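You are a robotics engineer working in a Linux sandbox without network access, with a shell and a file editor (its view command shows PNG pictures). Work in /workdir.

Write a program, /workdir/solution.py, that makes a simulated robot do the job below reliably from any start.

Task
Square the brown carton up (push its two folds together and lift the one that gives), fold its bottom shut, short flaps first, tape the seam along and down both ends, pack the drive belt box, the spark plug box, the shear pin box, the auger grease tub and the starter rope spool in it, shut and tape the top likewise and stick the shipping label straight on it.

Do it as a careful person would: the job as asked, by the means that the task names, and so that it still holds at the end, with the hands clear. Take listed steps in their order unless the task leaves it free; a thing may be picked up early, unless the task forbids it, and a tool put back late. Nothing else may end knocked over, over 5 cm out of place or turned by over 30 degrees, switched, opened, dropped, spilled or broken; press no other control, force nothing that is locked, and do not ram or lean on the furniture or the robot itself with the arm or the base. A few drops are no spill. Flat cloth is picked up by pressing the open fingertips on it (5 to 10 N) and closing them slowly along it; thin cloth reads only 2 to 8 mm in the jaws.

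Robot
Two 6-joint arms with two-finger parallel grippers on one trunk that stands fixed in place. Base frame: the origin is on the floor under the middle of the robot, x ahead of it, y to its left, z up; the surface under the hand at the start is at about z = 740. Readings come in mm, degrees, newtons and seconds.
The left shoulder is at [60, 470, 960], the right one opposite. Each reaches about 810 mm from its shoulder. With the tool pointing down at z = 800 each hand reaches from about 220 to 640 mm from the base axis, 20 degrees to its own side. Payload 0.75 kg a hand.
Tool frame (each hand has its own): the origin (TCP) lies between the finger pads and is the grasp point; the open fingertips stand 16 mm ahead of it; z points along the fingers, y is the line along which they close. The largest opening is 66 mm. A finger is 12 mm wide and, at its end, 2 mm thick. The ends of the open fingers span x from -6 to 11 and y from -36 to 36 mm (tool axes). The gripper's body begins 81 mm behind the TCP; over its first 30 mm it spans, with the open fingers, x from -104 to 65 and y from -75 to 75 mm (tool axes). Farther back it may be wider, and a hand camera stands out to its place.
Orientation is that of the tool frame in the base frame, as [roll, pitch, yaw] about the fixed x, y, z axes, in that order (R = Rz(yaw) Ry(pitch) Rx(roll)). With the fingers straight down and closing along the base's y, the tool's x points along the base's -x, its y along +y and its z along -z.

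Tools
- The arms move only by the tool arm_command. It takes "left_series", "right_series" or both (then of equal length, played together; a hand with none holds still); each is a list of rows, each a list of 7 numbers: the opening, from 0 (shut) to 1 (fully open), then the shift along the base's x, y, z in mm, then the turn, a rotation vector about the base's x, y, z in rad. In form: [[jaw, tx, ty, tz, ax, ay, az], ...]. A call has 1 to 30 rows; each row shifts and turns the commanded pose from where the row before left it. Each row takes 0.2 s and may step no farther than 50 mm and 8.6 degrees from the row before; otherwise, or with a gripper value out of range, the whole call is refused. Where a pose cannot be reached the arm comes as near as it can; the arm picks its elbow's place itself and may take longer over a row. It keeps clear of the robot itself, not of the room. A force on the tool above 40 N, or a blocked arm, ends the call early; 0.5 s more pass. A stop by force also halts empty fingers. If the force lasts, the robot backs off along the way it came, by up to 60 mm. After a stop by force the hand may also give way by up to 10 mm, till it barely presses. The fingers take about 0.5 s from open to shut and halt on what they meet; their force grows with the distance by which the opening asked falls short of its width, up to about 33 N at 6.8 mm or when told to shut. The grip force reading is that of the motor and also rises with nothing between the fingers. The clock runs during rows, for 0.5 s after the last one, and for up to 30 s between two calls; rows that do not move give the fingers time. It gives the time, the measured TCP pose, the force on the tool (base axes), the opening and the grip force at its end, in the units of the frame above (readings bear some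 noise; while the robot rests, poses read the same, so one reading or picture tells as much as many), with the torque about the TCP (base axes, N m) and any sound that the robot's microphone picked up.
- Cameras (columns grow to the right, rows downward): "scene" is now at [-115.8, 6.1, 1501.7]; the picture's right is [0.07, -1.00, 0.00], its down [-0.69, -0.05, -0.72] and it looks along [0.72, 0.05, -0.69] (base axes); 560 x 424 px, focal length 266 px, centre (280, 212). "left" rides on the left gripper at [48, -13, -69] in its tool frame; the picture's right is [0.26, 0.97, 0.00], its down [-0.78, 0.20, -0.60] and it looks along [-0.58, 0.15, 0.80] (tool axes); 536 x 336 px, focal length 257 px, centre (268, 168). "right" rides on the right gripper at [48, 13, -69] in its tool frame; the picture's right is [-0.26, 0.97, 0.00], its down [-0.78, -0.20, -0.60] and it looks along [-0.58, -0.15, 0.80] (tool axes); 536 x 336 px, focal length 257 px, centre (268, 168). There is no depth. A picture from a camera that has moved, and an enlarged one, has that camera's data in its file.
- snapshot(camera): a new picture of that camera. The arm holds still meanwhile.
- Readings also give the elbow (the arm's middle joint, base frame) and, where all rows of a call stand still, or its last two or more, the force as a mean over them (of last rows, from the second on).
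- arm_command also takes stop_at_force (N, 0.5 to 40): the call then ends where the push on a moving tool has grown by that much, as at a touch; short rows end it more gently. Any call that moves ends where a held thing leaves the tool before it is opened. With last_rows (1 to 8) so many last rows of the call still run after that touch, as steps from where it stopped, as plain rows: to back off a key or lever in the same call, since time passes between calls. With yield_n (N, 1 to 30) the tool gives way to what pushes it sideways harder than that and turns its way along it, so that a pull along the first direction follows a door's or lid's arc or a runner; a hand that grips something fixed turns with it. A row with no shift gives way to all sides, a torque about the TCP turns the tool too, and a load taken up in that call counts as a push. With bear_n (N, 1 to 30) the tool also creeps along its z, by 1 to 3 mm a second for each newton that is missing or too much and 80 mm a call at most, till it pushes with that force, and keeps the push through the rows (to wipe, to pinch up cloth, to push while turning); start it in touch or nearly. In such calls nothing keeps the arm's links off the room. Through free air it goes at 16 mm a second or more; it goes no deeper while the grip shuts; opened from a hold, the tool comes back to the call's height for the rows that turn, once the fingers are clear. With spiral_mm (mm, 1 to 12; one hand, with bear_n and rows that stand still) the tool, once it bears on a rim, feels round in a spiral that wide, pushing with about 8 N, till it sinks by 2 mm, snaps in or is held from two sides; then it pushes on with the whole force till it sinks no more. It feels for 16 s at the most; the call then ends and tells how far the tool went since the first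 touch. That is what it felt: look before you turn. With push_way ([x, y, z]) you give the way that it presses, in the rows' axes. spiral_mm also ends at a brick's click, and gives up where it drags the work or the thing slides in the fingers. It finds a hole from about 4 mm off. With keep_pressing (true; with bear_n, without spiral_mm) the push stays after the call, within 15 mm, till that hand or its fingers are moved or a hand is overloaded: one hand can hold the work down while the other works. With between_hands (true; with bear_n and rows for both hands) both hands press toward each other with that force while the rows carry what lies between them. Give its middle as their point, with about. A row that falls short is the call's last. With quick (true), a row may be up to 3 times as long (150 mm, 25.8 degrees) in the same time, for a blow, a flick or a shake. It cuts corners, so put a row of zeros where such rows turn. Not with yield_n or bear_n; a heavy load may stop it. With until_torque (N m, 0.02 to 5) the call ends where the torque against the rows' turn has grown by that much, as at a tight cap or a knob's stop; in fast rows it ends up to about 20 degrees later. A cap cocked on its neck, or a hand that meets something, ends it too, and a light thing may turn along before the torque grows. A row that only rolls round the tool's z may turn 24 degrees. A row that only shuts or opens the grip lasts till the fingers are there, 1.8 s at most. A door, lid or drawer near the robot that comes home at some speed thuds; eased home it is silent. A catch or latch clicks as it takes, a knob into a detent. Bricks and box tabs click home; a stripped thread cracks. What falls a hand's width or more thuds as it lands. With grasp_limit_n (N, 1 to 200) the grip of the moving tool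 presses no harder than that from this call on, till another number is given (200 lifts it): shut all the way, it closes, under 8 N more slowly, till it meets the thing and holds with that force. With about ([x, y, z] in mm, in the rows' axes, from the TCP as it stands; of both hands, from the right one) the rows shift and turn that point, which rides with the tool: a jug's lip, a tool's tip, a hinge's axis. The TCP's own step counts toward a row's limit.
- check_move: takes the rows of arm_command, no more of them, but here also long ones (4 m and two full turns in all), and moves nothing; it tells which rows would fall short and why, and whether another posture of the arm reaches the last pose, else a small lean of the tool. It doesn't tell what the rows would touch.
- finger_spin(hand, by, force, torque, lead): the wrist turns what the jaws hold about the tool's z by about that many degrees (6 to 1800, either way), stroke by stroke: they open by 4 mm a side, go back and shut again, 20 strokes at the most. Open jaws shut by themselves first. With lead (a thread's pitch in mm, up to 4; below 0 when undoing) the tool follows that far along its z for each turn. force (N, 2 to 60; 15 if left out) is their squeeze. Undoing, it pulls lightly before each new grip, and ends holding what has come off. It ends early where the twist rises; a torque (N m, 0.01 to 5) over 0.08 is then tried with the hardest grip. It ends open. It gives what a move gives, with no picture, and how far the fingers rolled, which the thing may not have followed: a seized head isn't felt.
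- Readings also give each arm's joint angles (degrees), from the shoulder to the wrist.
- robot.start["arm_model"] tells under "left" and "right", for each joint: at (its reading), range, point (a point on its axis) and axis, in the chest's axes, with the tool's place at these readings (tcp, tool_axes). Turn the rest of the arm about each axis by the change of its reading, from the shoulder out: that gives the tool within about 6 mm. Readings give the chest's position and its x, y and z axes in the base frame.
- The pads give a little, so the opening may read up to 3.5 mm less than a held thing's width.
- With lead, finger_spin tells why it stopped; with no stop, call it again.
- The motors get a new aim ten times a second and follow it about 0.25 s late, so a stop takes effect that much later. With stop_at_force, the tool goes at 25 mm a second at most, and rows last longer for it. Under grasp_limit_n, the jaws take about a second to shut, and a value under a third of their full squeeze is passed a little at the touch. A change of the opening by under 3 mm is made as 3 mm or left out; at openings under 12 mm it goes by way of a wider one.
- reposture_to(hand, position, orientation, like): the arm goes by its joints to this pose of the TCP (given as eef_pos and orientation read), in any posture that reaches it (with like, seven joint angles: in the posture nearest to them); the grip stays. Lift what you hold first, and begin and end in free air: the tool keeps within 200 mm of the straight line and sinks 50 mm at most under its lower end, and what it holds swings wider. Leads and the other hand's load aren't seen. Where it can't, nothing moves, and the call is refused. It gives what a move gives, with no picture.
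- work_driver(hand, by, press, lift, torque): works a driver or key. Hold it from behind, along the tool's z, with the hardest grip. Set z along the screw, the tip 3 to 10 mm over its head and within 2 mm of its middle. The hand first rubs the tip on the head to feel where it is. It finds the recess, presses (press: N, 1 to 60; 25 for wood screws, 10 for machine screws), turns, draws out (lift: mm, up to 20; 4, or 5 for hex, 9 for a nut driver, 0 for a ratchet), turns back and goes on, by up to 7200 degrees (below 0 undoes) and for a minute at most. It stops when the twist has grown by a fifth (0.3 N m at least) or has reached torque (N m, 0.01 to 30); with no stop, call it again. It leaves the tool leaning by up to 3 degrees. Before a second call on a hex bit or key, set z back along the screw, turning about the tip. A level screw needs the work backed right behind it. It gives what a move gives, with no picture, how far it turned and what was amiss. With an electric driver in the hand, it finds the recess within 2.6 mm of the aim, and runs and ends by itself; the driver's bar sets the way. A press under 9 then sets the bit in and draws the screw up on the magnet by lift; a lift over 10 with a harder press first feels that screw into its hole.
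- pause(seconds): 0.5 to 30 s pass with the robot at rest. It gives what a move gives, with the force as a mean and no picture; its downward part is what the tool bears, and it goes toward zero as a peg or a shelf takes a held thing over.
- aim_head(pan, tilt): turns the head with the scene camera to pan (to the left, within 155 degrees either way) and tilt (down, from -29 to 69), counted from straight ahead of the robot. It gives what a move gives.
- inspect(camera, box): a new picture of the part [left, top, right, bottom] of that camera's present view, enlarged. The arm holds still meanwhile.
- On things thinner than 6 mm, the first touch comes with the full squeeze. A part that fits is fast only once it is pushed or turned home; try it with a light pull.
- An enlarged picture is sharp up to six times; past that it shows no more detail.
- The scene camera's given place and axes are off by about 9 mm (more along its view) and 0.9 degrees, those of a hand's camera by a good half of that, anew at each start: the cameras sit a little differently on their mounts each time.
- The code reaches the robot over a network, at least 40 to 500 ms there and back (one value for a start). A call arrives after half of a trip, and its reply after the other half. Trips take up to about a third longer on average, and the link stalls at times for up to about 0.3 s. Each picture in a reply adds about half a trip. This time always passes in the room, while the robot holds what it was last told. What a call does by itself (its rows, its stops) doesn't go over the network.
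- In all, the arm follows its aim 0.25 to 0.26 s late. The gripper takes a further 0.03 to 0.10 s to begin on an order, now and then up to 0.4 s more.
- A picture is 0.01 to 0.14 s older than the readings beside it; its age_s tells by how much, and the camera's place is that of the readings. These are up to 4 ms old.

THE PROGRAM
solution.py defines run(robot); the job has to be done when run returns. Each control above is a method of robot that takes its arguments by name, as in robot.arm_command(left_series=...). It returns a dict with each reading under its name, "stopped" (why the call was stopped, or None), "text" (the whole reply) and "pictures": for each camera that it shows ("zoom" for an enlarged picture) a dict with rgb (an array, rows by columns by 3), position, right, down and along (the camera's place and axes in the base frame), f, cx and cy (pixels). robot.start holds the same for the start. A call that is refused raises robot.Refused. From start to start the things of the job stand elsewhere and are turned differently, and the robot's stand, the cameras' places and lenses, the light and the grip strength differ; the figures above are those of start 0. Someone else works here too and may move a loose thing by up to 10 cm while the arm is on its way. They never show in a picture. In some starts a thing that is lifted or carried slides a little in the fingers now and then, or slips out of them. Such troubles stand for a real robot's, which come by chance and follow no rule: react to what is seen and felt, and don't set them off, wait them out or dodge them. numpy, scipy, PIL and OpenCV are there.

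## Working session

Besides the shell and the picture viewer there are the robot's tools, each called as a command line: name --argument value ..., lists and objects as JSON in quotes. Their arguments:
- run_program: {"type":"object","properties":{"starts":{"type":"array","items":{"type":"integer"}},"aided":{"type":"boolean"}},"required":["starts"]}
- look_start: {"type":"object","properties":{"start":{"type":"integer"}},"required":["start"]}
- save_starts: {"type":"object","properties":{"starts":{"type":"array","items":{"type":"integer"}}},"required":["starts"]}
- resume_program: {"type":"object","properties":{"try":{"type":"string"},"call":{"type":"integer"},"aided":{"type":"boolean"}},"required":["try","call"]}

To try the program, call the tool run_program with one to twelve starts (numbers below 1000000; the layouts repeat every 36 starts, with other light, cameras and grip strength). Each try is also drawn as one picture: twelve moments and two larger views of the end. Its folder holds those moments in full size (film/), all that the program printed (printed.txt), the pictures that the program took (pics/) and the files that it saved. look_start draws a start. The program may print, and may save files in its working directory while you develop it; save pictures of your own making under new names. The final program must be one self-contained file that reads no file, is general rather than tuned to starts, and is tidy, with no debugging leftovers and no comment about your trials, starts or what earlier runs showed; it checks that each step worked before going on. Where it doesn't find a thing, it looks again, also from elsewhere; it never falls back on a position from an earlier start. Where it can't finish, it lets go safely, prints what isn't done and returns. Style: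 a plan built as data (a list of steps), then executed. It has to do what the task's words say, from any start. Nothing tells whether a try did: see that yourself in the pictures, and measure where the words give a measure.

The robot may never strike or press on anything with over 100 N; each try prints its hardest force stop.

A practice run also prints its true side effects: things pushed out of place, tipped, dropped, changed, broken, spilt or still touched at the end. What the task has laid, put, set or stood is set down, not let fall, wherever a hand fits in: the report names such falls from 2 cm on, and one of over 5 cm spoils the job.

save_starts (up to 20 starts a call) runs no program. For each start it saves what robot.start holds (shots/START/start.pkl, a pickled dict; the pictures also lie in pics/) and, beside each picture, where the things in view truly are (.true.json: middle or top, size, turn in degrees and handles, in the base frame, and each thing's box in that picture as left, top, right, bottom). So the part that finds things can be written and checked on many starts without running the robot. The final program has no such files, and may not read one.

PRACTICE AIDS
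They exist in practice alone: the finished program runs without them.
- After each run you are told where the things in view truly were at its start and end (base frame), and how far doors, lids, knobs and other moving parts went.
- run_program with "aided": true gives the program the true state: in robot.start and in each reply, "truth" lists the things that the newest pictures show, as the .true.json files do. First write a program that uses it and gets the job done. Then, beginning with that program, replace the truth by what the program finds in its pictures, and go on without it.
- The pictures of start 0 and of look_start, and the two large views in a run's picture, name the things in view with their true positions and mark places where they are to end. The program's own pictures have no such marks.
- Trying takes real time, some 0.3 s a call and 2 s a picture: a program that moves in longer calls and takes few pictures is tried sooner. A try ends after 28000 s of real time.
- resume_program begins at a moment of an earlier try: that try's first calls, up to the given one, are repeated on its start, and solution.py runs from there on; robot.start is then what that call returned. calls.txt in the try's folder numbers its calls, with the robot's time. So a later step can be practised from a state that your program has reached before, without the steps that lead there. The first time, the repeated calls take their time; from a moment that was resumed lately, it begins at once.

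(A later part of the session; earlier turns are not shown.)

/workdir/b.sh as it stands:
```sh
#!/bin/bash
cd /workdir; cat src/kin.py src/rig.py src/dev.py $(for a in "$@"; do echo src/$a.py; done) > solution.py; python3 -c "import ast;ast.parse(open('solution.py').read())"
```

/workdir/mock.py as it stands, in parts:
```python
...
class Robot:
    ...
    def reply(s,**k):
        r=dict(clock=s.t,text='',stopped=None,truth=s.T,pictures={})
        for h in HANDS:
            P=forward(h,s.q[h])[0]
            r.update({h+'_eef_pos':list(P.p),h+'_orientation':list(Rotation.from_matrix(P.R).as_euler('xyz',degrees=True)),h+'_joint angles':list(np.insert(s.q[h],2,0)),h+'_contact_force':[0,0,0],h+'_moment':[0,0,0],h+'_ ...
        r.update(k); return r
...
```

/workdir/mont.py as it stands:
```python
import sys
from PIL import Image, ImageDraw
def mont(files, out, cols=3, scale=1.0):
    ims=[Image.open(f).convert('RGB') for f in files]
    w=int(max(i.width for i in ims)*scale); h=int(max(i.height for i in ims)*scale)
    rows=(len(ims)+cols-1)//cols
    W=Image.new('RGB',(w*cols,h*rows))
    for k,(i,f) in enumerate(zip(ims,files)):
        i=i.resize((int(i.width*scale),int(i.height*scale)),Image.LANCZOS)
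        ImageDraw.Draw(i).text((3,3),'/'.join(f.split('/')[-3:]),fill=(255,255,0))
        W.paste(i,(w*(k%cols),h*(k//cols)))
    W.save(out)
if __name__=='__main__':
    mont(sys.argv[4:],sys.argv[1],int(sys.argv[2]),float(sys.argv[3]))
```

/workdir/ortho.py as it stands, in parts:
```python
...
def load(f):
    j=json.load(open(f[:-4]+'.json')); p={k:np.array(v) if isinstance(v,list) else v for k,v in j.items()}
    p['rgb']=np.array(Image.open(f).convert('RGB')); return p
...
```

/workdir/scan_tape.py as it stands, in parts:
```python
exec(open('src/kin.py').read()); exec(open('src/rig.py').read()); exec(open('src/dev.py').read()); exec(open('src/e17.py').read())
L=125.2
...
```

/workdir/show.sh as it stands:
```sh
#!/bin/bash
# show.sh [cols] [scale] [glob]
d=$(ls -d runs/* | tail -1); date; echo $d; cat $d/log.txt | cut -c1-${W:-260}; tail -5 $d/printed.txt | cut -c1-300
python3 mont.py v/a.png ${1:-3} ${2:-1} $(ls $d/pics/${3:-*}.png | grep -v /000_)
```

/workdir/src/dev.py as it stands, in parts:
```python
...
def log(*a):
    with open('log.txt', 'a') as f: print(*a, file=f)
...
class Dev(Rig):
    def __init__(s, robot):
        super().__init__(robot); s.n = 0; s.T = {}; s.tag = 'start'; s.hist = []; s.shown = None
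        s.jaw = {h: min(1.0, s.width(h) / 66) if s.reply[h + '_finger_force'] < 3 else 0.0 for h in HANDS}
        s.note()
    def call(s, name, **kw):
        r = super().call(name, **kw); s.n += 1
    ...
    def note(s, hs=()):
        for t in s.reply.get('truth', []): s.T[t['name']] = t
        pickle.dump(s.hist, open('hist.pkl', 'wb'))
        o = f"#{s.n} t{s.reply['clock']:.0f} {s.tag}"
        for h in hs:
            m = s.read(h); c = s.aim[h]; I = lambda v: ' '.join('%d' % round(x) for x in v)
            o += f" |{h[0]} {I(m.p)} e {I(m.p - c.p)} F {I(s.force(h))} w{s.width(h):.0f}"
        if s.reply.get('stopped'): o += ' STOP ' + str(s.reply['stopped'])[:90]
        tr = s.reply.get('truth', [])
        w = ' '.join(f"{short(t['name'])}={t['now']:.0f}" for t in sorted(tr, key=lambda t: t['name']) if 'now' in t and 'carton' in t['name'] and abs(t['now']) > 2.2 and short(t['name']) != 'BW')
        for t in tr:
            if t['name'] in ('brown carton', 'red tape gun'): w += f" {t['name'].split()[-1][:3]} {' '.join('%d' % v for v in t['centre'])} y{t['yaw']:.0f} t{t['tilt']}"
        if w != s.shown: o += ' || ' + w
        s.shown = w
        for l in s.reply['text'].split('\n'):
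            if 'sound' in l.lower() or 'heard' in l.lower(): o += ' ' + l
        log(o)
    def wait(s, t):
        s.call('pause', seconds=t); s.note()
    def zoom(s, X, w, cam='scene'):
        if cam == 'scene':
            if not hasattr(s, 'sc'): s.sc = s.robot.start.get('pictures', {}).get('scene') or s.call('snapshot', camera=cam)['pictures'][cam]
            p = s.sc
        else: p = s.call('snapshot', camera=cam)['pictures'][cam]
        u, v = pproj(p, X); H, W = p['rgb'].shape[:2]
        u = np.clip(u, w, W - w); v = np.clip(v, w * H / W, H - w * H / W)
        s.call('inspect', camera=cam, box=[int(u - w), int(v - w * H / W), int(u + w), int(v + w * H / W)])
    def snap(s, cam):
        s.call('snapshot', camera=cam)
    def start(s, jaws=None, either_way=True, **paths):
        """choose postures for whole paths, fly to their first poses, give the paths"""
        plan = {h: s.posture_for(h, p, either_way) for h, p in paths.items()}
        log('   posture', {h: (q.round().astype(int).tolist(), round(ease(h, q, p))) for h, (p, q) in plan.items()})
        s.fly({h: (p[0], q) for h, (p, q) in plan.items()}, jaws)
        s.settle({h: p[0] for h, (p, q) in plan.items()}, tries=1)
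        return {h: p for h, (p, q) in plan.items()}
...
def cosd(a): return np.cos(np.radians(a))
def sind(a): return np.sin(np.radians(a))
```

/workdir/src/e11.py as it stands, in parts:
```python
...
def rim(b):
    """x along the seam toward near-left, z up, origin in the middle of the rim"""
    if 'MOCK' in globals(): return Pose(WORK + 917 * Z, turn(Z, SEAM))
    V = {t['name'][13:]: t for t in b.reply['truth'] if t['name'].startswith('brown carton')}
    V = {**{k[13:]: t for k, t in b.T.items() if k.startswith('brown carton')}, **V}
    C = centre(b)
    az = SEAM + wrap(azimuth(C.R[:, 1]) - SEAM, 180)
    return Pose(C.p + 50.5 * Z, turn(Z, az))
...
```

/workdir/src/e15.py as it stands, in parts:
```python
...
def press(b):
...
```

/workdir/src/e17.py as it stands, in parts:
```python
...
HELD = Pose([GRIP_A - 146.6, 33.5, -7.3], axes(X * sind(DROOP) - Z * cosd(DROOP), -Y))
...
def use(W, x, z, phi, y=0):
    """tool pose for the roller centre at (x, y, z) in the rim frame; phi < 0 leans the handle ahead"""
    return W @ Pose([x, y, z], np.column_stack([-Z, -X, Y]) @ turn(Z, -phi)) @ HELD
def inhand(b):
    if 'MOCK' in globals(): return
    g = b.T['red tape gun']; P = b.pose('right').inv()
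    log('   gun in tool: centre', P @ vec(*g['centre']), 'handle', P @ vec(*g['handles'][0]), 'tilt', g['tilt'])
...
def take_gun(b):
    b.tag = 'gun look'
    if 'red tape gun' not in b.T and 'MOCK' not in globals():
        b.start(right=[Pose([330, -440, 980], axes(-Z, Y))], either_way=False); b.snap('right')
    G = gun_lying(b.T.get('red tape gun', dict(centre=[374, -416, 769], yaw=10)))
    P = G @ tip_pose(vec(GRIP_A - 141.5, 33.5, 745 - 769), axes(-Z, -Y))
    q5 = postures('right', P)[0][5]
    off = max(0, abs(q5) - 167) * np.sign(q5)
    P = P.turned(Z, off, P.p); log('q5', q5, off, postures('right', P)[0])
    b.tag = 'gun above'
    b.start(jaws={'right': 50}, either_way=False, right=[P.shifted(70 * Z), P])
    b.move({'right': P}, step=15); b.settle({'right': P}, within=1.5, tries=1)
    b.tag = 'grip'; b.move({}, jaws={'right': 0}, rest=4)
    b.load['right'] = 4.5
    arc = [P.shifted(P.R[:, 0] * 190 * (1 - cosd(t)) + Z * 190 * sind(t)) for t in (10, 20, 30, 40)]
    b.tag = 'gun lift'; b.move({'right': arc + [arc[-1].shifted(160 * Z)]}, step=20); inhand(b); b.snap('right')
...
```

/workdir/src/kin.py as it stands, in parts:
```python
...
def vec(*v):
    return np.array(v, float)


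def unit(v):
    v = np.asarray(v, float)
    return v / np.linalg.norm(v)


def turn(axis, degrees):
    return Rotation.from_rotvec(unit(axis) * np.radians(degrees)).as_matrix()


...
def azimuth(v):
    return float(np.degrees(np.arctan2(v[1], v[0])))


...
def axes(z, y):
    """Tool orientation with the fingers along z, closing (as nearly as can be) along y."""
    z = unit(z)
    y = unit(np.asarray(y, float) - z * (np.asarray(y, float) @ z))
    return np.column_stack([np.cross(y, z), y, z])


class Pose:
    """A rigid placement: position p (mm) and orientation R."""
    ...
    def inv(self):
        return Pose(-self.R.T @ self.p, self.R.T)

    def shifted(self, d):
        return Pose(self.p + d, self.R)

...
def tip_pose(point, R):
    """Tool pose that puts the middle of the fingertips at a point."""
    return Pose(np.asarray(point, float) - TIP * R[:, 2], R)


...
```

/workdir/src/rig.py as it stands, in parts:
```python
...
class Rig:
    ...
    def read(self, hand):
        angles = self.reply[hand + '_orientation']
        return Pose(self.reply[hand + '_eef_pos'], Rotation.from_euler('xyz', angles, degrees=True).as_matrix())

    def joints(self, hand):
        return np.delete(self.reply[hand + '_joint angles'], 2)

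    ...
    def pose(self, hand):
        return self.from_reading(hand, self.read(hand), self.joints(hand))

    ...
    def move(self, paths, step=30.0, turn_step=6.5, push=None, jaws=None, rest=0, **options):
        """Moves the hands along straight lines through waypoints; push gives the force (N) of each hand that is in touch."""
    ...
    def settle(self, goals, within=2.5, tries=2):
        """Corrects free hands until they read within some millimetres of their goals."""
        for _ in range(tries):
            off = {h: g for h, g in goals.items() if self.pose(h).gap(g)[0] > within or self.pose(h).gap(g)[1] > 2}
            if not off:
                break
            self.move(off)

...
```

View /workdir/v/a.png

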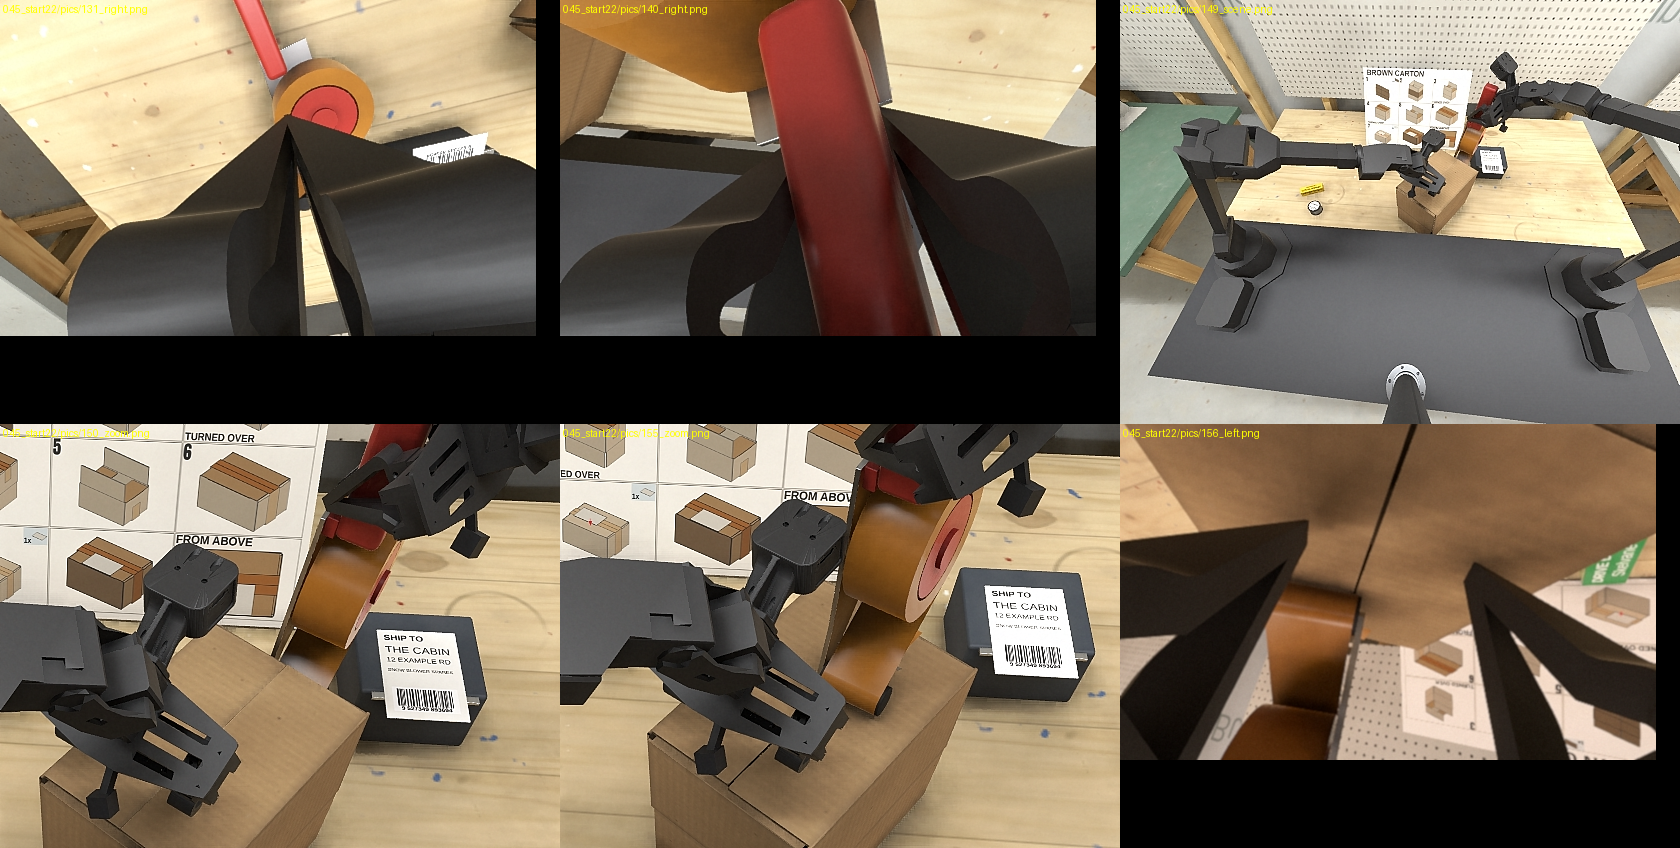

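```bash
cd /workdir && sed -n 100,125p runs/045_start22/calls.txt | tr '\n' ';'; cat > src/e18.py <<'E'
def true_gun(b):
    g = b.T['red tape gun']; c, h = vec(*g['centre']), vec(*g['handles'][0]); s0 = -b.pose('right').R[:, 1]
    d = unit(c - h); w = unit(np.cross(d, s0)); t = np.cross(w, d)
    R = np.column_stack([d, t, w]) @ turn(Z, -np.degrees(np.arctan2(17.4, 93)))
    return Pose(c + R @ vec(141.5, -50.5, 0), R)
def refit(b):
    global HELD
    if 'MOCK' not in globals(): HELD = true_gun(b).inv() @ b.pose('right')
def where(b, W):
    if 'MOCK' in globals(): return
    G = W.inv() @ true_gun(b); H = true_gun(b).inv() @ b.pose('right')
    log('    roller', G.p, 'phi %.0f' % np.degrees(np.arcsin(G.R[0, 0])), 'tilt %.0f' % np.degrees(np.arcsin(G.R[1, 0])), 'droop %.0f' % np.degrees(np.arcsin(H.R[0, 2])), H.p, b.joints('right').round())
def tape(b, W):
    L = 113.2 + 12; m = W.R[:, 0]
    refit(b); b.tag = 'beside'
    b.move({'right': use(W, -L - 20, -60, 0)}, step=15); refit(b); b.settle({'right': use(W, -L - 20, -60, 0)}); where(b, W)
    b.tag = 'touch'; b.move({'right': use(W, -L, -60, 0)}, step=5, push={'right': 6 * m}, rest=2); where(b, W)
    b.tag = 'up'; b.move({'right': use(W, -L, 0, 0)}, step=6, push={'right': 6 * m}); where(b, W)
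    b.tag = 'corner'; b.move({'right': use(W, -L + 4, 15, 0)}, step=4, push={'right': 4 * m}); where(b, W)
    b.tag = 'corner2'; b.move({'right': use(W, -105, 14, 0)}, step=4, push={'right': 2 * m}); where(b, W)
    for x in (-60, -10):
        b.tag = f'along {x}'; b.move({'right': use(W, x, 13.6, -5)}, step=8, push={'right': -8 * Z + 2 * m}); where(b, W)
    b.snap('left')
    b.tag = 'left away'
    b.move({'left': b.pose('left').shifted(40 * Z + 40 * m)})
    R = axes(W.R[:, 1] * sind(50) - Z * cosd(50), m)
    b.move({'left': b.pose('left').shifted(-120 * W.R[:, 1])}, jaws={'left': 0})
    P = b.start(left=[tip_pose(W @ vec(-20, -110, 50), R), tip_pose(W @ vec(-20, -55, 20), R), tip_pose(W @ vec(-20, -55, 4), R)])['left']
    b.tag = 'left hold'; b.move({'left': P[1:]}, step=12, push={'left': -15 * Z}, rest=2)
    b.zoom(W.p, 80); b.snap('left')
    for x, phi in ((50, -20), (108, -42)):
        b.tag = f'along {x}'; b.move({'right': use(W, x, 13.6, phi)}, step=8, push={'right': -8 * Z + 2 * m}); where(b, W)
    b.tag = 'edge'; b.move({'right': [use(W, 120, 12, -45), use(W, L + 2, 2, -45)]}, step=4, push={'right': -1 * Z}); where(b, W)
    b.tag = 'down'; b.move({'right': [use(W, L, -15, -48), use(W, L, -60, -48)]}, step=6, push={'right': -5 * m - 2 * Z}); where(b, W)
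    b.zoom(W @ vec(L, 0, 0), 70)
    for phi in (-35, -25, -15):
        b.tag = f'cut {phi}'; b.move({'right': use(W, L, -60, phi)}, step=6, turn_step=3, push={'right': -5 * m - 2 * Z}); where(b, W)
    b.zoom(W @ vec(L, 0, 0), 70)
    b.tag = 'off'; b.move({'right': use(W, L + 30, -65, -15)}, step=6); where(b, W)
    b.zoom(W @ vec(L, 0, 0), 70)
    b.move({'right': use(W, L + 40, 30, -15)}, step=10); where(b, W)
    b.zoom(W @ vec(L, 0, 0), 70)
def run(robot):
    b = Dev(robot); b.load['right'] = 4.5; b.wait(0.5)
    if 'MOCK' in globals():
        press(b); b.start(either_way=False, right=[use(rim(b), -175, 50, 0), use(rim(b), -125, -60, 0), use(rim(b), 0, 14, -10)])
    W = rim(b); log('rim', W.p, azimuth(W.R[:, 0]))
    tape(b, W)
E
./b.sh e11 e15 e17 e18; python3 mock.py 22; grep -E "q5|posture" /tmp/mock/log.txt
```

```text
100 156.4 s pause;101 159.5 s arm_command;102 159.8 s snapshot;103 165.3 s arm_command;104 166.1 s arm_command;105 167.8 s arm_command;106 168.6 s arm_command;107 170.4 s arm_command;108 174.2 s arm_command;109 174.3 s snapshot;110 181.1 s arm_command;111 182.9 s arm_command;112 183.7 s arm_command;113 186.0 s arm_command;114 186.8 s arm_command;115 187.7 s arm_command;116 189.8 s arm_command;117 189.9 s snapshot;118 190.0 s inspect;119 192.7 s arm_command;120 194.2 s arm_command;121 195.8 s arm_command;122 199.0 s arm_command;123 199.1 s inspect;124 199.3 s snapshot;along -10 {'mutual': 38}
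left away {'mutual': 22}
time 64 tags 19
   posture {'left': ([68, 19, 78, -19, 58, 39], 38)}
   posture {'right': ([28, 14, 66, 26, 55, -33], 23)}
   posture {'left': ([32, 43, 54, 50, 88, 83], 25)}
```

resume_program --try "045_start22" --call 112 --aided true

```text
start 22: the program ran to its end; ended at 238 s after 32 calls; force stops 0; side effects: spares front bottom is still touched; spares gun is still touched; picture: runs/046_start22/film.png
truly, at the start (base frame, mm): drive belt box middle [562.0, 139.0, 753.0], turned -174.0 degrees; brown carton inside top [325.0, 70.0, 818.0], turned -90.0 degrees; spark plug box middle [374.0, 417.0, 752.0], turned 113.0 degrees; shear pin box middle [587.0, 270.0, 754.0], turned -155.0 degrees; auger grease tub middle [540.0, 34.0, 758.0], turned -16.0 degrees; starter rope spool middle [289.0, 379.0, 755.0], turned -103.0 degrees; shipping label middle [515.0, -275.0, 815.0], turned -90.0 degrees; brown carton back bottom flap middle [281.0, -80.0, 751.0], turned to 0.0 degrees (shut 90.0, open 0.0); brown carton back wall middle [370.0, -80.0, 751.0], turned to 178.0 degrees (shut 90.0, open 0.0); brown carton front bottom flap middle [281.0, 70.0, 742.0], turned to 0.0 degrees (shut 90.0, open 0.0); brown carton left bottom flap middle [285.0, 105.0, 748.0], turned to 0.0 degrees (shut 90.0, open 0.0); brown carton back top flap middle [459.0, -80.0, 751.0], turned to 0.0 degrees (shut 90.0, open 0.0); brown carton left wall middle [370.0, 105.0, 748.0], turned to 2.0 degrees (shut 90.0, open 0.0); brown carton front top flap middle [459.0, 70.0, 742.0], turned to 0.0 degrees (shut 90.0, open 0.0); brown carton left top flap middle [455.0, 105.0, 748.0], turned to 0.0 degrees (shut 90.0, open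 0.0); label feeder middle [541.0, -275.0, 777.0], turned -90.0 degrees
truly, at the end (base frame, mm): brown carton middle [355.0, 1.0, 866.0], turned 147.0 degrees; drive belt box middle [562.0, 139.0, 753.0], turned -174.0 degrees; brown carton inside top [313.0, -64.0, 910.0], turned 147.0 degrees; spark plug box middle [374.0, 417.0, 752.0], turned 113.0 degrees; shear pin box middle [587.0, 270.0, 754.0], turned -155.0 degrees; auger grease tub middle [540.0, 34.0, 758.0], turned -16.0 degrees; starter rope spool middle [289.0, 379.0, 755.0], turned -103.0 degrees; brown carton front bottom flap middle [334.0, -31.0, 917.0], turned to 90.2 degrees (shut 90.0, open 0.0); red tape gun middle [196.0, 24.0, 1084.0], turned -70.0 degrees; brown carton left bottom flap middle [374.0, -103.0, 913.0], turned to 89.9 degrees (shut 90.0, open 0.0); brown carton back bottom flap middle [290.0, -95.0, 916.0], turned to 90.2 degrees (shut 90.0, open 0.0); brown carton left wall middle [406.0, -124.0, 866.0], turned to 89.0 degrees (shut 90.0, open 0.0); brown carton right bottom flap middle [250.0, -24.0, 913.0], turned to 89.9 degrees (shut 90.0, open 0.0); brown carton front top flap middle [357.0, 5.0, 778.0], turned to -6.2 degrees (shut 90.0, open 0.0); brown carton back wall middle [270.0, -127.0, 866.0], turned to 91.0 degrees (shut 90.0, open 0.0); brown carton right wall middle [218.0, -3.0, 866.0], turned to 89.0 degrees (shut 90.0, open 0.0)
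truly, parts that move: brown carton back bottom flap turns from 90 (shut) to 0 (open) degrees: 0 at the start, 0 to 90.3 on the way, 90.2 at the end; brown carton back wall turns from 90 (shut) to 0 (open) degrees: 178 at the start, 90.8 to 178 on the way, 91 at the end; brown carton front bottom flap turns from 90 (shut) to 0 (open) degrees: 0 at the start, 0 to 90.3 on the way, 90.2 at the end; brown carton left bottom flap turns from 90 (shut) to 0 (open) degrees: 0 at the start, 0 to 90.1 on the way, 89.9 at the end; brown carton back top flap turns from 90 (shut) to 0 (open) degrees: 0 at the start, 0 to 0.4 on the way, 0.4 at the end; brown carton left wall turns from 90 (shut) to 0 (open) degrees: 2 at the start, 2 to 89.2 on the way, 89 at the end; brown carton front top flap turns from 90 (shut) to 0 (open) degrees: 0 at the start, -6.3 to 1.8 on the way, -6.2 at the end; brown carton left top flap turns from 90 (shut) to 0 (open) degrees: 0 at the start, 0 to 0 on the way, 0 at the end
```

```bash
cd /workdir && ./show.sh 4 0.8 | sed 's/LBF.*car/car/; s/ gun [-0-9 yt]*//'
```

```text
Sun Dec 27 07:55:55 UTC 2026
runs/046_start22
#0 t184 start || BBF=87 FBF=90 car 375 3 866 y143 t90
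#1 t185 start || BBF=87 FBF=90 car 375 3 866 y143 t90
rim [328.5 -57.9 916.5] 143.59122543222765
#2 t187 beside |r 472 -152 1071 e -8 -4 20 F 0 0 -2 w21 || BBF=87 FBF=90 car 375 3 866 y143 t90
#3 t188 beside |r 477 -149 1050 e -2 -1 -1 F -5 -3 -5 w21 || BBF=87 FBF=90 car 375 3 866 y143 t90
#4 t189 beside |r 481 -149 1051 e 2 -1 0 F -5 -2 -6 w21 || BBF=87 FBF=90 car 375 3 866 y143 t90
    roller [-148.     0.5  -60.2] phi -0 tilt 0 droop 45 [-195.    29.9  -16.4] [ 31.   8.  92.  26.  40. -36.]
#5 t191 touch |r 461 -131 1049 e -2 6 -2 F 7 2 -3 w21 || BBF=87 FBF=90 car 375 3 866 y143 t90
    roller [-125.9   -0.6  -63.3] phi -2 tilt 0 droop 45 [-195.6   30.   -17.2] [ 35.   7.  94.  23.  38. -33.]
#6 t194 up |r 461 -130 1109 e -2 7 -3 F 2 0 -7 w21 || BBF=87 FBF=90 car 375 3 866 y143 t90
    roller [-126.5   -2.1   -4.7] phi -2 tilt 0 droop 45 [-195.9   30.2  -17.7] [ 35.   6.  84.  19.  49. -27.]
#7 t195 corner |r 457 -127 1125 e -2 7 -2 F 0 0 -7 w21 || BBF=87 FBF=90 car 375 3 866 y143 t90
    roller [-116.8   -2.7   12.4] phi -1 tilt 0 droop 45 [-195.6   30.5  -17.4] [ 36.   6.  81.  18.  52. -24.]
#8 t197 corner2 |r 449 -121 1129 e 2 3 4 F 7 4 0 w21 || BBF=87 FBF=90 car 375 3 866 y143 t90
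    roller [-111.7   -5.8   15.2] phi -2 tilt -1 droop 45 [-196.3   30.2  -17.6] [ 37.   5.  82.  16.  50. -22.]
#9 t199 along -60 |r 396 -84 1130 e -1 3 3 F 4 4 6 w21 || BBF=90 FBF=90 car 375 3 866 y143 t90heard: rip, rip
    roller [-61.9   1.   14.3] phi -6 tilt 0 droop 44 [-197.2   30.3  -18.1] [49.  2. 86.  1. 47. -7.]
#10 t201 along -10 |r 356 -56 1130 e -1 2 3 F 1 0 4 w21 || BBF=90 FBF=90 car 375 3 866 y143 t90
    roller [-11.9   3.2  14.6] phi -6 tilt 1 droop 44 [-197.5   29.5  -18.1] [56.  2. 86. -7. 48.  3.]
#12 t203 left away |l 258 3 942 e -1 8 -38 F 3 -6 0 w66 || BBF=90 FBF=90 car 366 19 866 y147 t90
#13 t204 left away |l 328 98 945 e -1 -2 3 F 3 -6 1 w0 || BBF=90 FBF=90 car 366 19 866 y147 t90
   posture {'left': ([35, 44, 52, 50, 87, 85], 24)}
#14 t210 left away |l 419 29 973 e 1 1 -3 F -9 5 -2 w0 || BBF=90 FBF=90 car 366 19 866 y147 t90
#15 t210 left away |l 418 28 971 e 0 -1 -6 F 10 -6 0 w0
#16 t213 left hold |l 380 -12 918 e -5 3 -13 F 6 -5 12 w0 || BBF=90 FBF=90 car 366 19 866 y147 t90
#20 t217 along 50 |r 266 11 1122 e -1 3 -1 F 0 -5 3 w21 || BBF=90 FBF=90 car 366 18 866 y147 t90
    roller [35.5 25.2 15.1] phi -24 tilt 7 droop 38 [-200.8   29.   -17.6] [ 78.   9.  80. -36.  58.  24.]
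#21 t221 along 108 |r 161 88 1087 e -3 4 -8 F 1 -7 0 w21 || BBF=90 FBF=90 car 366 18 866 y147 t90heard: snap
    roller [94.  28.7 15.2] phi -47 tilt 8 droop 37 [-203.3   30.6  -16.9] [ 97.  30.  59. -57.  79.  27.]
#22 t223 edge |r 143 103 1085 e 1 2 7 F 1 -9 0 w21 || BBF=90 FBF=90 car 366 18 866 y147 t90
    roller [111.8  24.7  15. ] phi -49 tilt 7 droop 37 [-204.6   30.4  -16.9] [ 99.  36.  52. -60.  82.  27.]
#23 t227 down |r 144 104 1018 e 8 0 9 F -2 2 7 w28 || BBF=90 FBF=90 car 365 18 866 y147 t90
    roller [72.5 59.2 13.3] phi -65 tilt 18 droop 24 [-206.    31.9  -14.2] [ 99.  38.  61. -64.  79.  33.]
#25 t229 cut -35 |r 176 82 1045 e 8 0 11 F -1 8 7 w29 || BBF=90 FBF=90 car 365 18 866 y147 t90
    roller [53.9 66.8 14.2] phi -56 tilt 20 droop 20 [-206.9   30.   -14.8] [ 94.  27.  72. -57.  69.  37.]
#26 t231 cut -25 |r 200 62 1065 e 7 0 19 F 0 9 10 w27 || BBF=90 FBF=90 car 361 11 866 y147 t90
    roller [52.2 86.  14.9] phi -45 tilt 25 droop 15 [-207.1   30.1  -15.5] [ 89.  19.  79. -51.  60.  39.]
#27 t233 cut -15 |r 229 42 1074 e 9 -1 21 F 2 9 10 w27 || BBF=90 FBF=90 car 354 0 866 y147 t91
    roller [ 51.5 103.9  14.1] phi -34 tilt 31 droop 9 [-206.4   29.5  -16.8] [ 83.  12.  85. -42.  52.  39.]
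#29 t235 off |r 194 62 1049 e -2 2 1 F 0 -7 -5 w19 || BBF=90 FBF=90 FTF=-6 car 355 1 866 y147 t90
    roller [170.4 105.3 -39.7] phi -11 tilt 31 droop 14 [-208.7   27.   -18.4] [ 87.  17.  82. -42.  54.  44.]
#31 t238 off |r 188 69 1141 e 0 2 -2 F 1 -7 -8 w18 || BBF=90 FBF=90 FTF=-6 car 355 1 866 y147 t90
    roller [179.2  29.5  19.1] phi -10 tilt 7 droop 39 [-207.7   28.   -24.8] [ 88.  18.  62. -35.  69.  32.]
```

View /workdir/v/a.png

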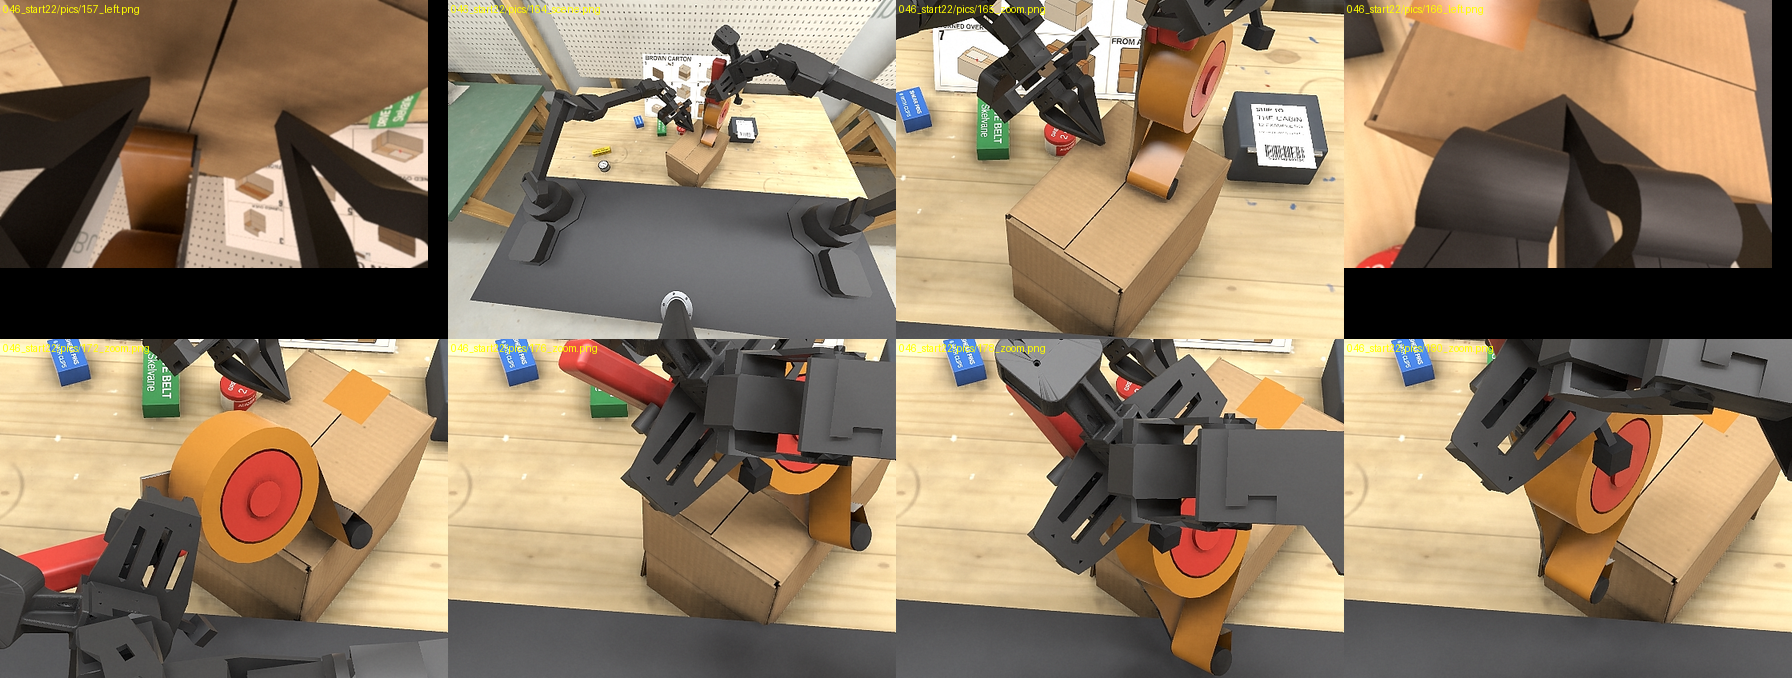

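```bash
cd /workdir && python3 - <<'E'
import pickle
h=pickle.load(open('runs/046_start22/hist.pkl','rb'))
for n,name,tag,r in h:
    if n in (9,21): print(n,tag,r['text'][:1500]); print([k for k in r if k not in('text','truth')])
print([t['name'] for t in h[-1][3]['truth']])
E
python3 mont.py v/a.png 2 1.5 runs/046_start22/pics/166_left.png runs/046_start22/pics/17[0-3]_zoom.png runs/046_start22/pics/157_left.png runs/046_start22/pics/165_zoom.png
```

```text
9 along -60 clock: 199.3
left_eef_pos: [290.8, -28.9, 940.4]
left_orientation: [179.4, 31.0, 141.8]
left_contact_force: [-2.0, 0.9, 20.7]
left_moment: [0.57, -0.22, 0.15]
left_width: 65.2
left_finger_force: 0.1
left_joint angles: [71.2, 24.3, 0.0, 84.6, -23.3, 47.2, 45.5]
left_elbow: [117.0, 302.0, 1209.1]
right_eef_pos: [395.8, -84.5, 1130.0]
right_orientation: [-174.3, 45.0, -122.3]
right_contact_force: [4.3, 3.7, 6.4]
right_moment: [-0.07, 0.13, -0.03]
right_width: 20.9
right_finger_force: 24.0
right_joint angles: [48.7, 1.9, 0.0, 85.7, 1.0, 47.2, -7.0]
right_elbow: [106.0, -417.8, 1258.0]
right joints allow a turn about the tool's z of: [180.0, -160.0]
chest position: [-0.3, 0.1, 960.0]
chest axes: [[1.0, 0.0, 0.0003], [0.0, 1.0, 0.0], [-0.0003, 0.0, 1.0]]
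head pan, tilt: [5.0, 60.2]
heard: rip, rip
['stopped', 'clock', 'left_eef_pos', 'left_orientation', 'left_contact_force', 'left_moment', 'left_width', 'left_finger_force', 'left_joint angles', 'left_elbow', 'right_eef_pos', 'right_orientation', 'right_contact_force', 'right_moment', 'right_width', 'right_finger_force', 'right_joint angles', 'right_elbow', "right joints allow a turn about the tool's z of", 'chest position', 'chest axes', 'head pan, tilt', 'arm_model', 'left_mean force', 'right_mean force', 'heard', 'cmd']
21 along 108 clock: 220.8
left_eef_pos: [378.6, -12.6, 917.8]
left_orientation: [176.9, -50.2, -123.8]
left_contact_force: [2.2, -2.5, 11.5]
left_moment: [-0.1, 0.17, -0.07]
left_width: 0.0
left_finger_force: 17.3
left_joint angles: [41.2, 46.6, 0.0, 58.5, 51.8, 77.9, 82.9]
left_elbow: [255.0, 300.0, 1123.1]
right_eef_pos: [161.1, 87.8, 1087.3]
right_orientation: [-127.6, 29.5, -90.6]
right_contact_force: [1.0, -7.0, -0.4]
right_moment: [-0.3, -0.24, 0.09]
right_width: 20.9
right_finger_force: 23.8
right_joint angles: [96.6, 30.4, 0.0, 58.7, -57.0, 79.2, 27.4]
right_elbow: [36.9, -268.0, 1189.0]
right joints allow a turn about the tool's z of: [140.0, -200.0]
chest position: [-0.1, 0.1, 960.0]
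chest axes: [[1.0, 0.0, 0.0002], [0.0, 1.0, 0.0], [-0.0002, 0.0, 1.0]]
head pan, tilt: [5.0, 60.2]
heard: snap
['stopped', 'clock', 'left_eef_pos', 'left_orientation', 'left_contact_force', 'left_moment', 'left_width', 'left_finger_force', 'left_joint angles', 'left_elbow', 'right_eef_pos', 'right_orientation', 'right_contact_force', 'right_moment', 'right_width', 'right_finger_force', 'right_joint angles', 'right_elbow', "right joints allow a turn about the tool's z of", 'chest position', 'chest axes', 'head pan, tilt', 'arm_model', 'left_mean force', 'right_mean force', 'heard', 'taken', "left joints allow a turn about the tool's z of", '3.48 times; it has an f, cx and cy of its own', 'cmd']
['brown carton', 'drive belt box', 'brown carton inside', 'spark plug box', 'shear pin box', 'auger grease tub', 'starter rope spool', 'shipping label', 'brown carton front bottom flap', 'red tape gun', 'brown carton left bottom flap', 'brown carton back bottom flap', 'brown carton left wall', 'brown carton right bottom flap', 'brown carton front top flap', 'brown carton back wall']
```

View /workdir/v/a.png

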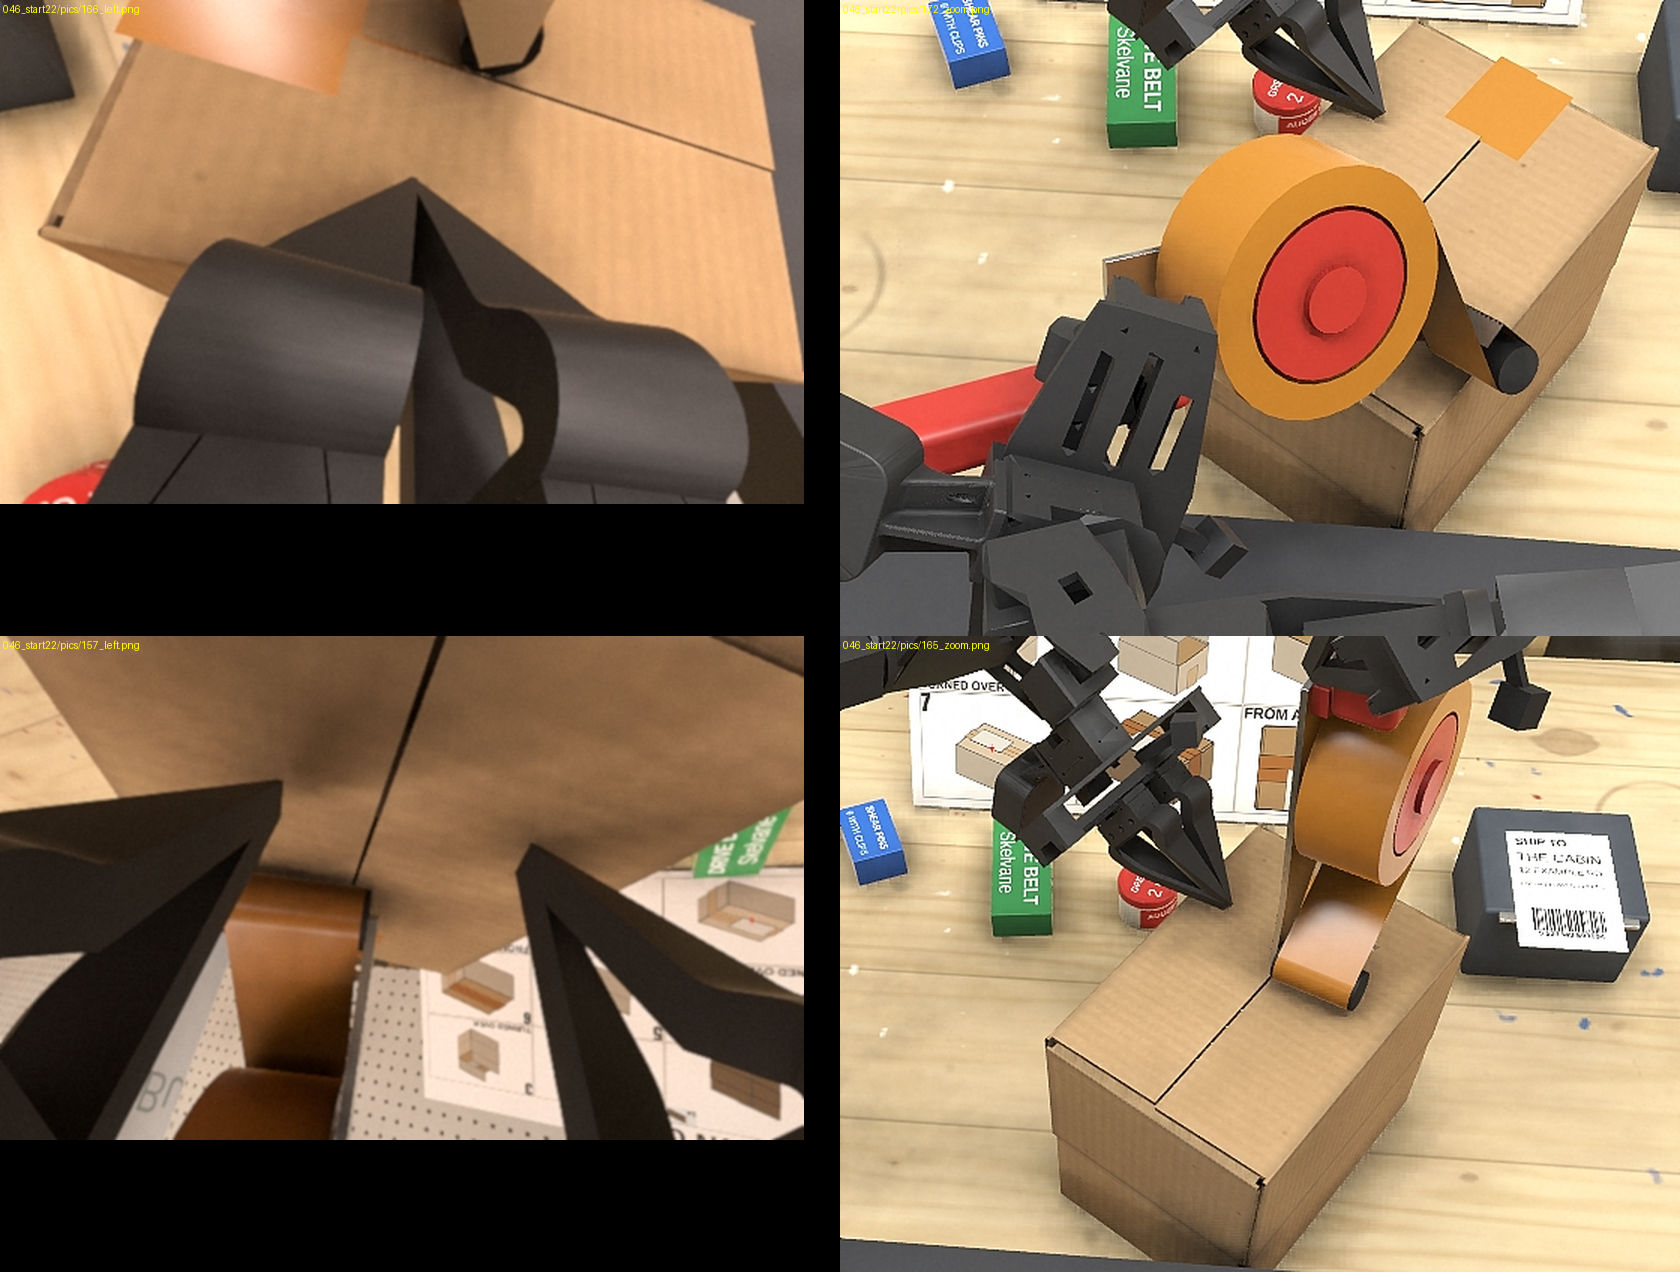

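```bash
cd /workdir && python3 - <<'E'
s=open('src/dev.py').read()
s=s.replace("""        s.note()
    def call(""","""        s.states = {}; s.keep = {}
        if 'STATES' in globals() and 'MOCK' not in globals():
            import base64, zlib
            S = pickle.loads(zlib.decompress(base64.b64decode(STATES)))
            s.states = {t: v for t, v in S.items() if t <= s.reply['clock'] + 0.05}
            if s.states:
                t = max(s.states); log('state of', t); v = pickle.loads(s.states[t])
                s.aim = {h: Pose(*a) for h, a in v.pop('aim').items()}; s.__dict__.update(v)
        s.note()
    def call(""")
s=s.replace("""        pickle.dump(s.hist, open('hist.pkl', 'wb'))
""","""        pickle.dump(s.hist, open('hist.pkl', 'wb'))
        s.states[s.reply['clock']] = pickle.dumps(dict(aim={h: (a.p, a.R) for h, a in s.aim.items()}, **{k: getattr(s, k) for k in ('lag', 'strain', 'jaw', 'pressing', 'load', 'T', 'keep')}))
        pickle.dump(s.states, open('states.pkl', 'wb'))
""")
open('src/dev.py','w').write(s)
E
cat > b.sh <<'E'
#!/bin/bash
# [R=try] b.sh parts...
cd /workdir; cat src/kin.py src/rig.py src/dev.py $(for a in "$@"; do echo src/$a.py; done) > solution.py
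if [ -n "$R" ]; then python3 -c "
import base64,zlib,glob
print('STATES =',repr(base64.b64encode(zlib.compress(open(glob.glob('runs/$R*/states.pkl')[0],'rb').read()))))" >> solution.py; fi
python3 -c "import ast;ast.parse(open('solution.py').read())"
E
cat > src/e19.py <<'E'
def run(robot):
    b = Dev(robot); b.wait(0.5)
    W = rim(b); m = W.R[:, 0]; R = axes(-m * sind(30) - Z * cosd(30), W.R[:, 1])
    b.tag = 'press'
    b.move({'left': tip_pose(W @ vec(35, 0, 3), R)}, step=10, push={'left': -10 * Z}, rest=2)
    W = rim(b); log('rim', W.p, azimuth(W.R[:, 0]))
    take_gun(b)
    L = 125.2; b.tag = 'gun over'
    b.start(either_way=False, right=[use(W, -L - 50, 50, 0), use(W, -L, -60, 0), use(W, 0, 14, -10)]); inhand(b)
    b.snap('right'); b.zoom(W @ vec(-L - 70, 0, 150), 60); b.snap('left')
E
sed -i 's/33.5, 745 - 769/33.5, 753 - 769/; s/^    b.load\[.right.\] = 4.5$/    b.load["right"] = 4.5; b.snap("right")/' src/e17.py
./b.sh e11 e15 e17 e19; sed -n 95,99p runs/041_start22/calls.txt
```

```text
95 147.6 s arm_command
96 147.7 s inspect
97 149.6 s arm_command
98 152.7 s arm_command
99 155.3 s arm_command
```

resume_program --try "041_start22" --call 98 --aided true

```text
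start 22: the program ran to its end; ended at 188 s after 19 calls; force stops 0; side effects: spares back bottom is still touched; spares gun is still touched; picture: runs/047_start22/film.png
truly, at the start (base frame, mm): drive belt box middle [562.0, 139.0, 753.0], turned -174.0 degrees; brown carton inside top [325.0, 70.0, 818.0], turned -90.0 degrees; spark plug box middle [374.0, 417.0, 752.0], turned 113.0 degrees; shear pin box middle [587.0, 270.0, 754.0], turned -155.0 degrees; auger grease tub middle [540.0, 34.0, 758.0], turned -16.0 degrees; starter rope spool middle [289.0, 379.0, 755.0], turned -103.0 degrees; shipping label middle [515.0, -275.0, 815.0], turned -90.0 degrees; brown carton back bottom flap middle [281.0, -80.0, 751.0], turned to 0.0 degrees (shut 90.0, open 0.0); brown carton back wall middle [370.0, -80.0, 751.0], turned to 178.0 degrees (shut 90.0, open 0.0); brown carton front bottom flap middle [281.0, 70.0, 742.0], turned to 0.0 degrees (shut 90.0, open 0.0); brown carton left bottom flap middle [285.0, 105.0, 748.0], turned to 0.0 degrees (shut 90.0, open 0.0); brown carton back top flap middle [459.0, -80.0, 751.0], turned to 0.0 degrees (shut 90.0, open 0.0); brown carton left wall middle [370.0, 105.0, 748.0], turned to 2.0 degrees (shut 90.0, open 0.0); brown carton front top flap middle [459.0, 70.0, 742.0], turned to 0.0 degrees (shut 90.0, open 0.0); brown carton left top flap middle [455.0, 105.0, 748.0], turned to 0.0 degrees (shut 90.0, open 0.0); label feeder middle [541.0, -275.0, 777.0], turned -90.0 degrees
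truly, at the end (base frame, mm): spark plug box middle [374.0, 417.0, 752.0], turned 113.0 degrees; starter rope spool middle [289.0, 379.0, 755.0], turned -103.0 degrees; shipping label middle [515.0, -275.0, 815.0], turned -90.0 degrees; brown carton right bottom flap middle [327.0, 29.0, 913.0], turned to 90.0 degrees (shut 90.0, open 0.0); brown carton back bottom flap middle [346.0, -56.0, 917.0], turned to 90.3 degrees (shut 90.0, open 0.0); red tape gun middle [530.0, -193.0, 1104.0], turned 44.0 degrees; brown carton back wall middle [316.0, -80.0, 866.0], turned to 87.6 degrees (shut 90.0, open 0.0); brown carton right wall middle [302.0, 57.0, 866.0], turned to 92.4 degrees (shut 90.0, open 0.0); brown carton front bottom flap middle [411.0, 7.0, 946.0], turned to 41.0 degrees (shut 90.0, open 0.0); brown carton left bottom flap middle [419.0, -86.0, 913.0], turned to 90.0 degrees (shut 90.0, open 0.0); brown carton back top flap middle [316.0, -81.0, 778.0], turned to -1.1 degrees (shut 90.0, open 0.0); brown carton right top flap middle [302.0, 57.0, 781.0], turned to -0.0 degrees (shut 90.0, open 0.0); brown carton front top flap middle [428.0, 21.0, 778.0], turned to 3.3 degrees (shut 90.0, open 0.0); label feeder middle [541.0, -275.0, 777.0], turned -90.0 degrees
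truly, parts that move: brown carton back bottom flap turns from 90 (shut) to 0 (open) degrees: 0 at the start, -15.8 to 90.3 on the way, 90.3 at the end; brown carton back wall turns from 90 (shut) to 0 (open) degrees: 178 at the start, 87.6 to 178 on the way, 87.6 at the end; brown carton front bottom flap turns from 90 (shut) to 0 (open) degrees: 0 at the start, -15.6 to 83.4 on the way, 41 at the end; brown carton left bottom flap turns from 90 (shut) to 0 (open) degrees: 0 at the start, 0 to 90 on the way, 90 at the end; brown carton back top flap turns from 90 (shut) to 0 (open) degrees: 0 at the start, -1.1 to 2.2 on the way, -1.1 at the end; brown carton left wall turns from 90 (shut) to 0 (open) degrees: 2 at the start, 2 to 92.4 on the way, 92.4 at the end; brown carton front top flap turns from 90 (shut) to 0 (open) degrees: 0 at the start, -1 to 3.3 on the way, 3.3 at the end; brown carton left top flap turns from 90 (shut) to 0 (open) degrees: 0 at the start, 0 to 0 on the way, -0 at the end
```

```bash
cd /workdir && ./show.sh 3 1 | sed 's/LBF.*car/car/'
```

```text
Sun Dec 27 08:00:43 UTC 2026
runs/047_start22
#0 t153 start || BBF=46 FBF=41 car 373 3 866 y143 t90
#1 t154 start
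#2 t160 press |l 288 -26 937 e -4 6 3 F -3 0 12 w66 || BBF=90 FBF=41 FTF=3 car 430 23 866 y130 t90
rim [373.1 -28.3 916.5] 129.73230287195577
   posture {'right': ([6, -14, 121, 0, 73, 6], 53)}
#3 t164 gun look |r 328 -441 981 e -2 -1 1 F -4 0 -2 w0
q5 176.0188749458813 9.018874945881294 [  6.   13.9 139.5   0.   26.6 167. ]
   posture {'right': ([6, 0, 137, 0, 43, 167], 8)}
#5 t169 gun above |r 321 -442 839 e -2 1 0 F 1 0 2 w50 || BBF=90 FBF=41 car 430 23 866 y130 t90 gun 374 -416 769 y10 t0
#6 t170 gun above |r 324 -443 841 e 1 0 2 F 4 1 -2 w50
#7 t172 gun above |r 320 -442 768 e -3 0 -1 F 2 0 2 w50
#8 t172 gun above |r 323 -442 769 e 0 0 0 F -4 1 1 w50
#9 t174 grip |r 323 -442 768 e 0 0 0 F -3 0 0 w22 || BBF=90 FBF=41 car 430 23 866 y130 t90 gun 370 -411 769 y17 t0
#11 t178 gun lift |r 369 -427 1050 e 4 1 -1 F 1 0 -8 w22 || BBF=90 FBF=41 car 430 23 866 y130 t90 gun 403 -393 1009 y22 t52
   gun in tool: centre [ 43.5 -21.2  40.7] handle [-14.8   0.2 -31. ] tilt 52
   posture {'right': ([29, 4, 79, 12, 46, -15], 16)}
#14 t187 gun over |r 515 -184 1162 e 3 0 -6 F -4 -3 -7 w22 || BBF=90 FBF=41 car 430 23 866 y130 t90 gun 528 -195 1101 y49 t100
#15 t188 gun over |r 515 -182 1165 e 3 2 -3 F 6 3 -1 w22 || BBF=90 FBF=41 car 430 23 866 y130 t90 gun 531 -193 1104 y44 t102
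   gun in tool: centre [ 44.6 -18.5  42.1] handle [-14.8  -2.7 -31.1] tilt 102
```

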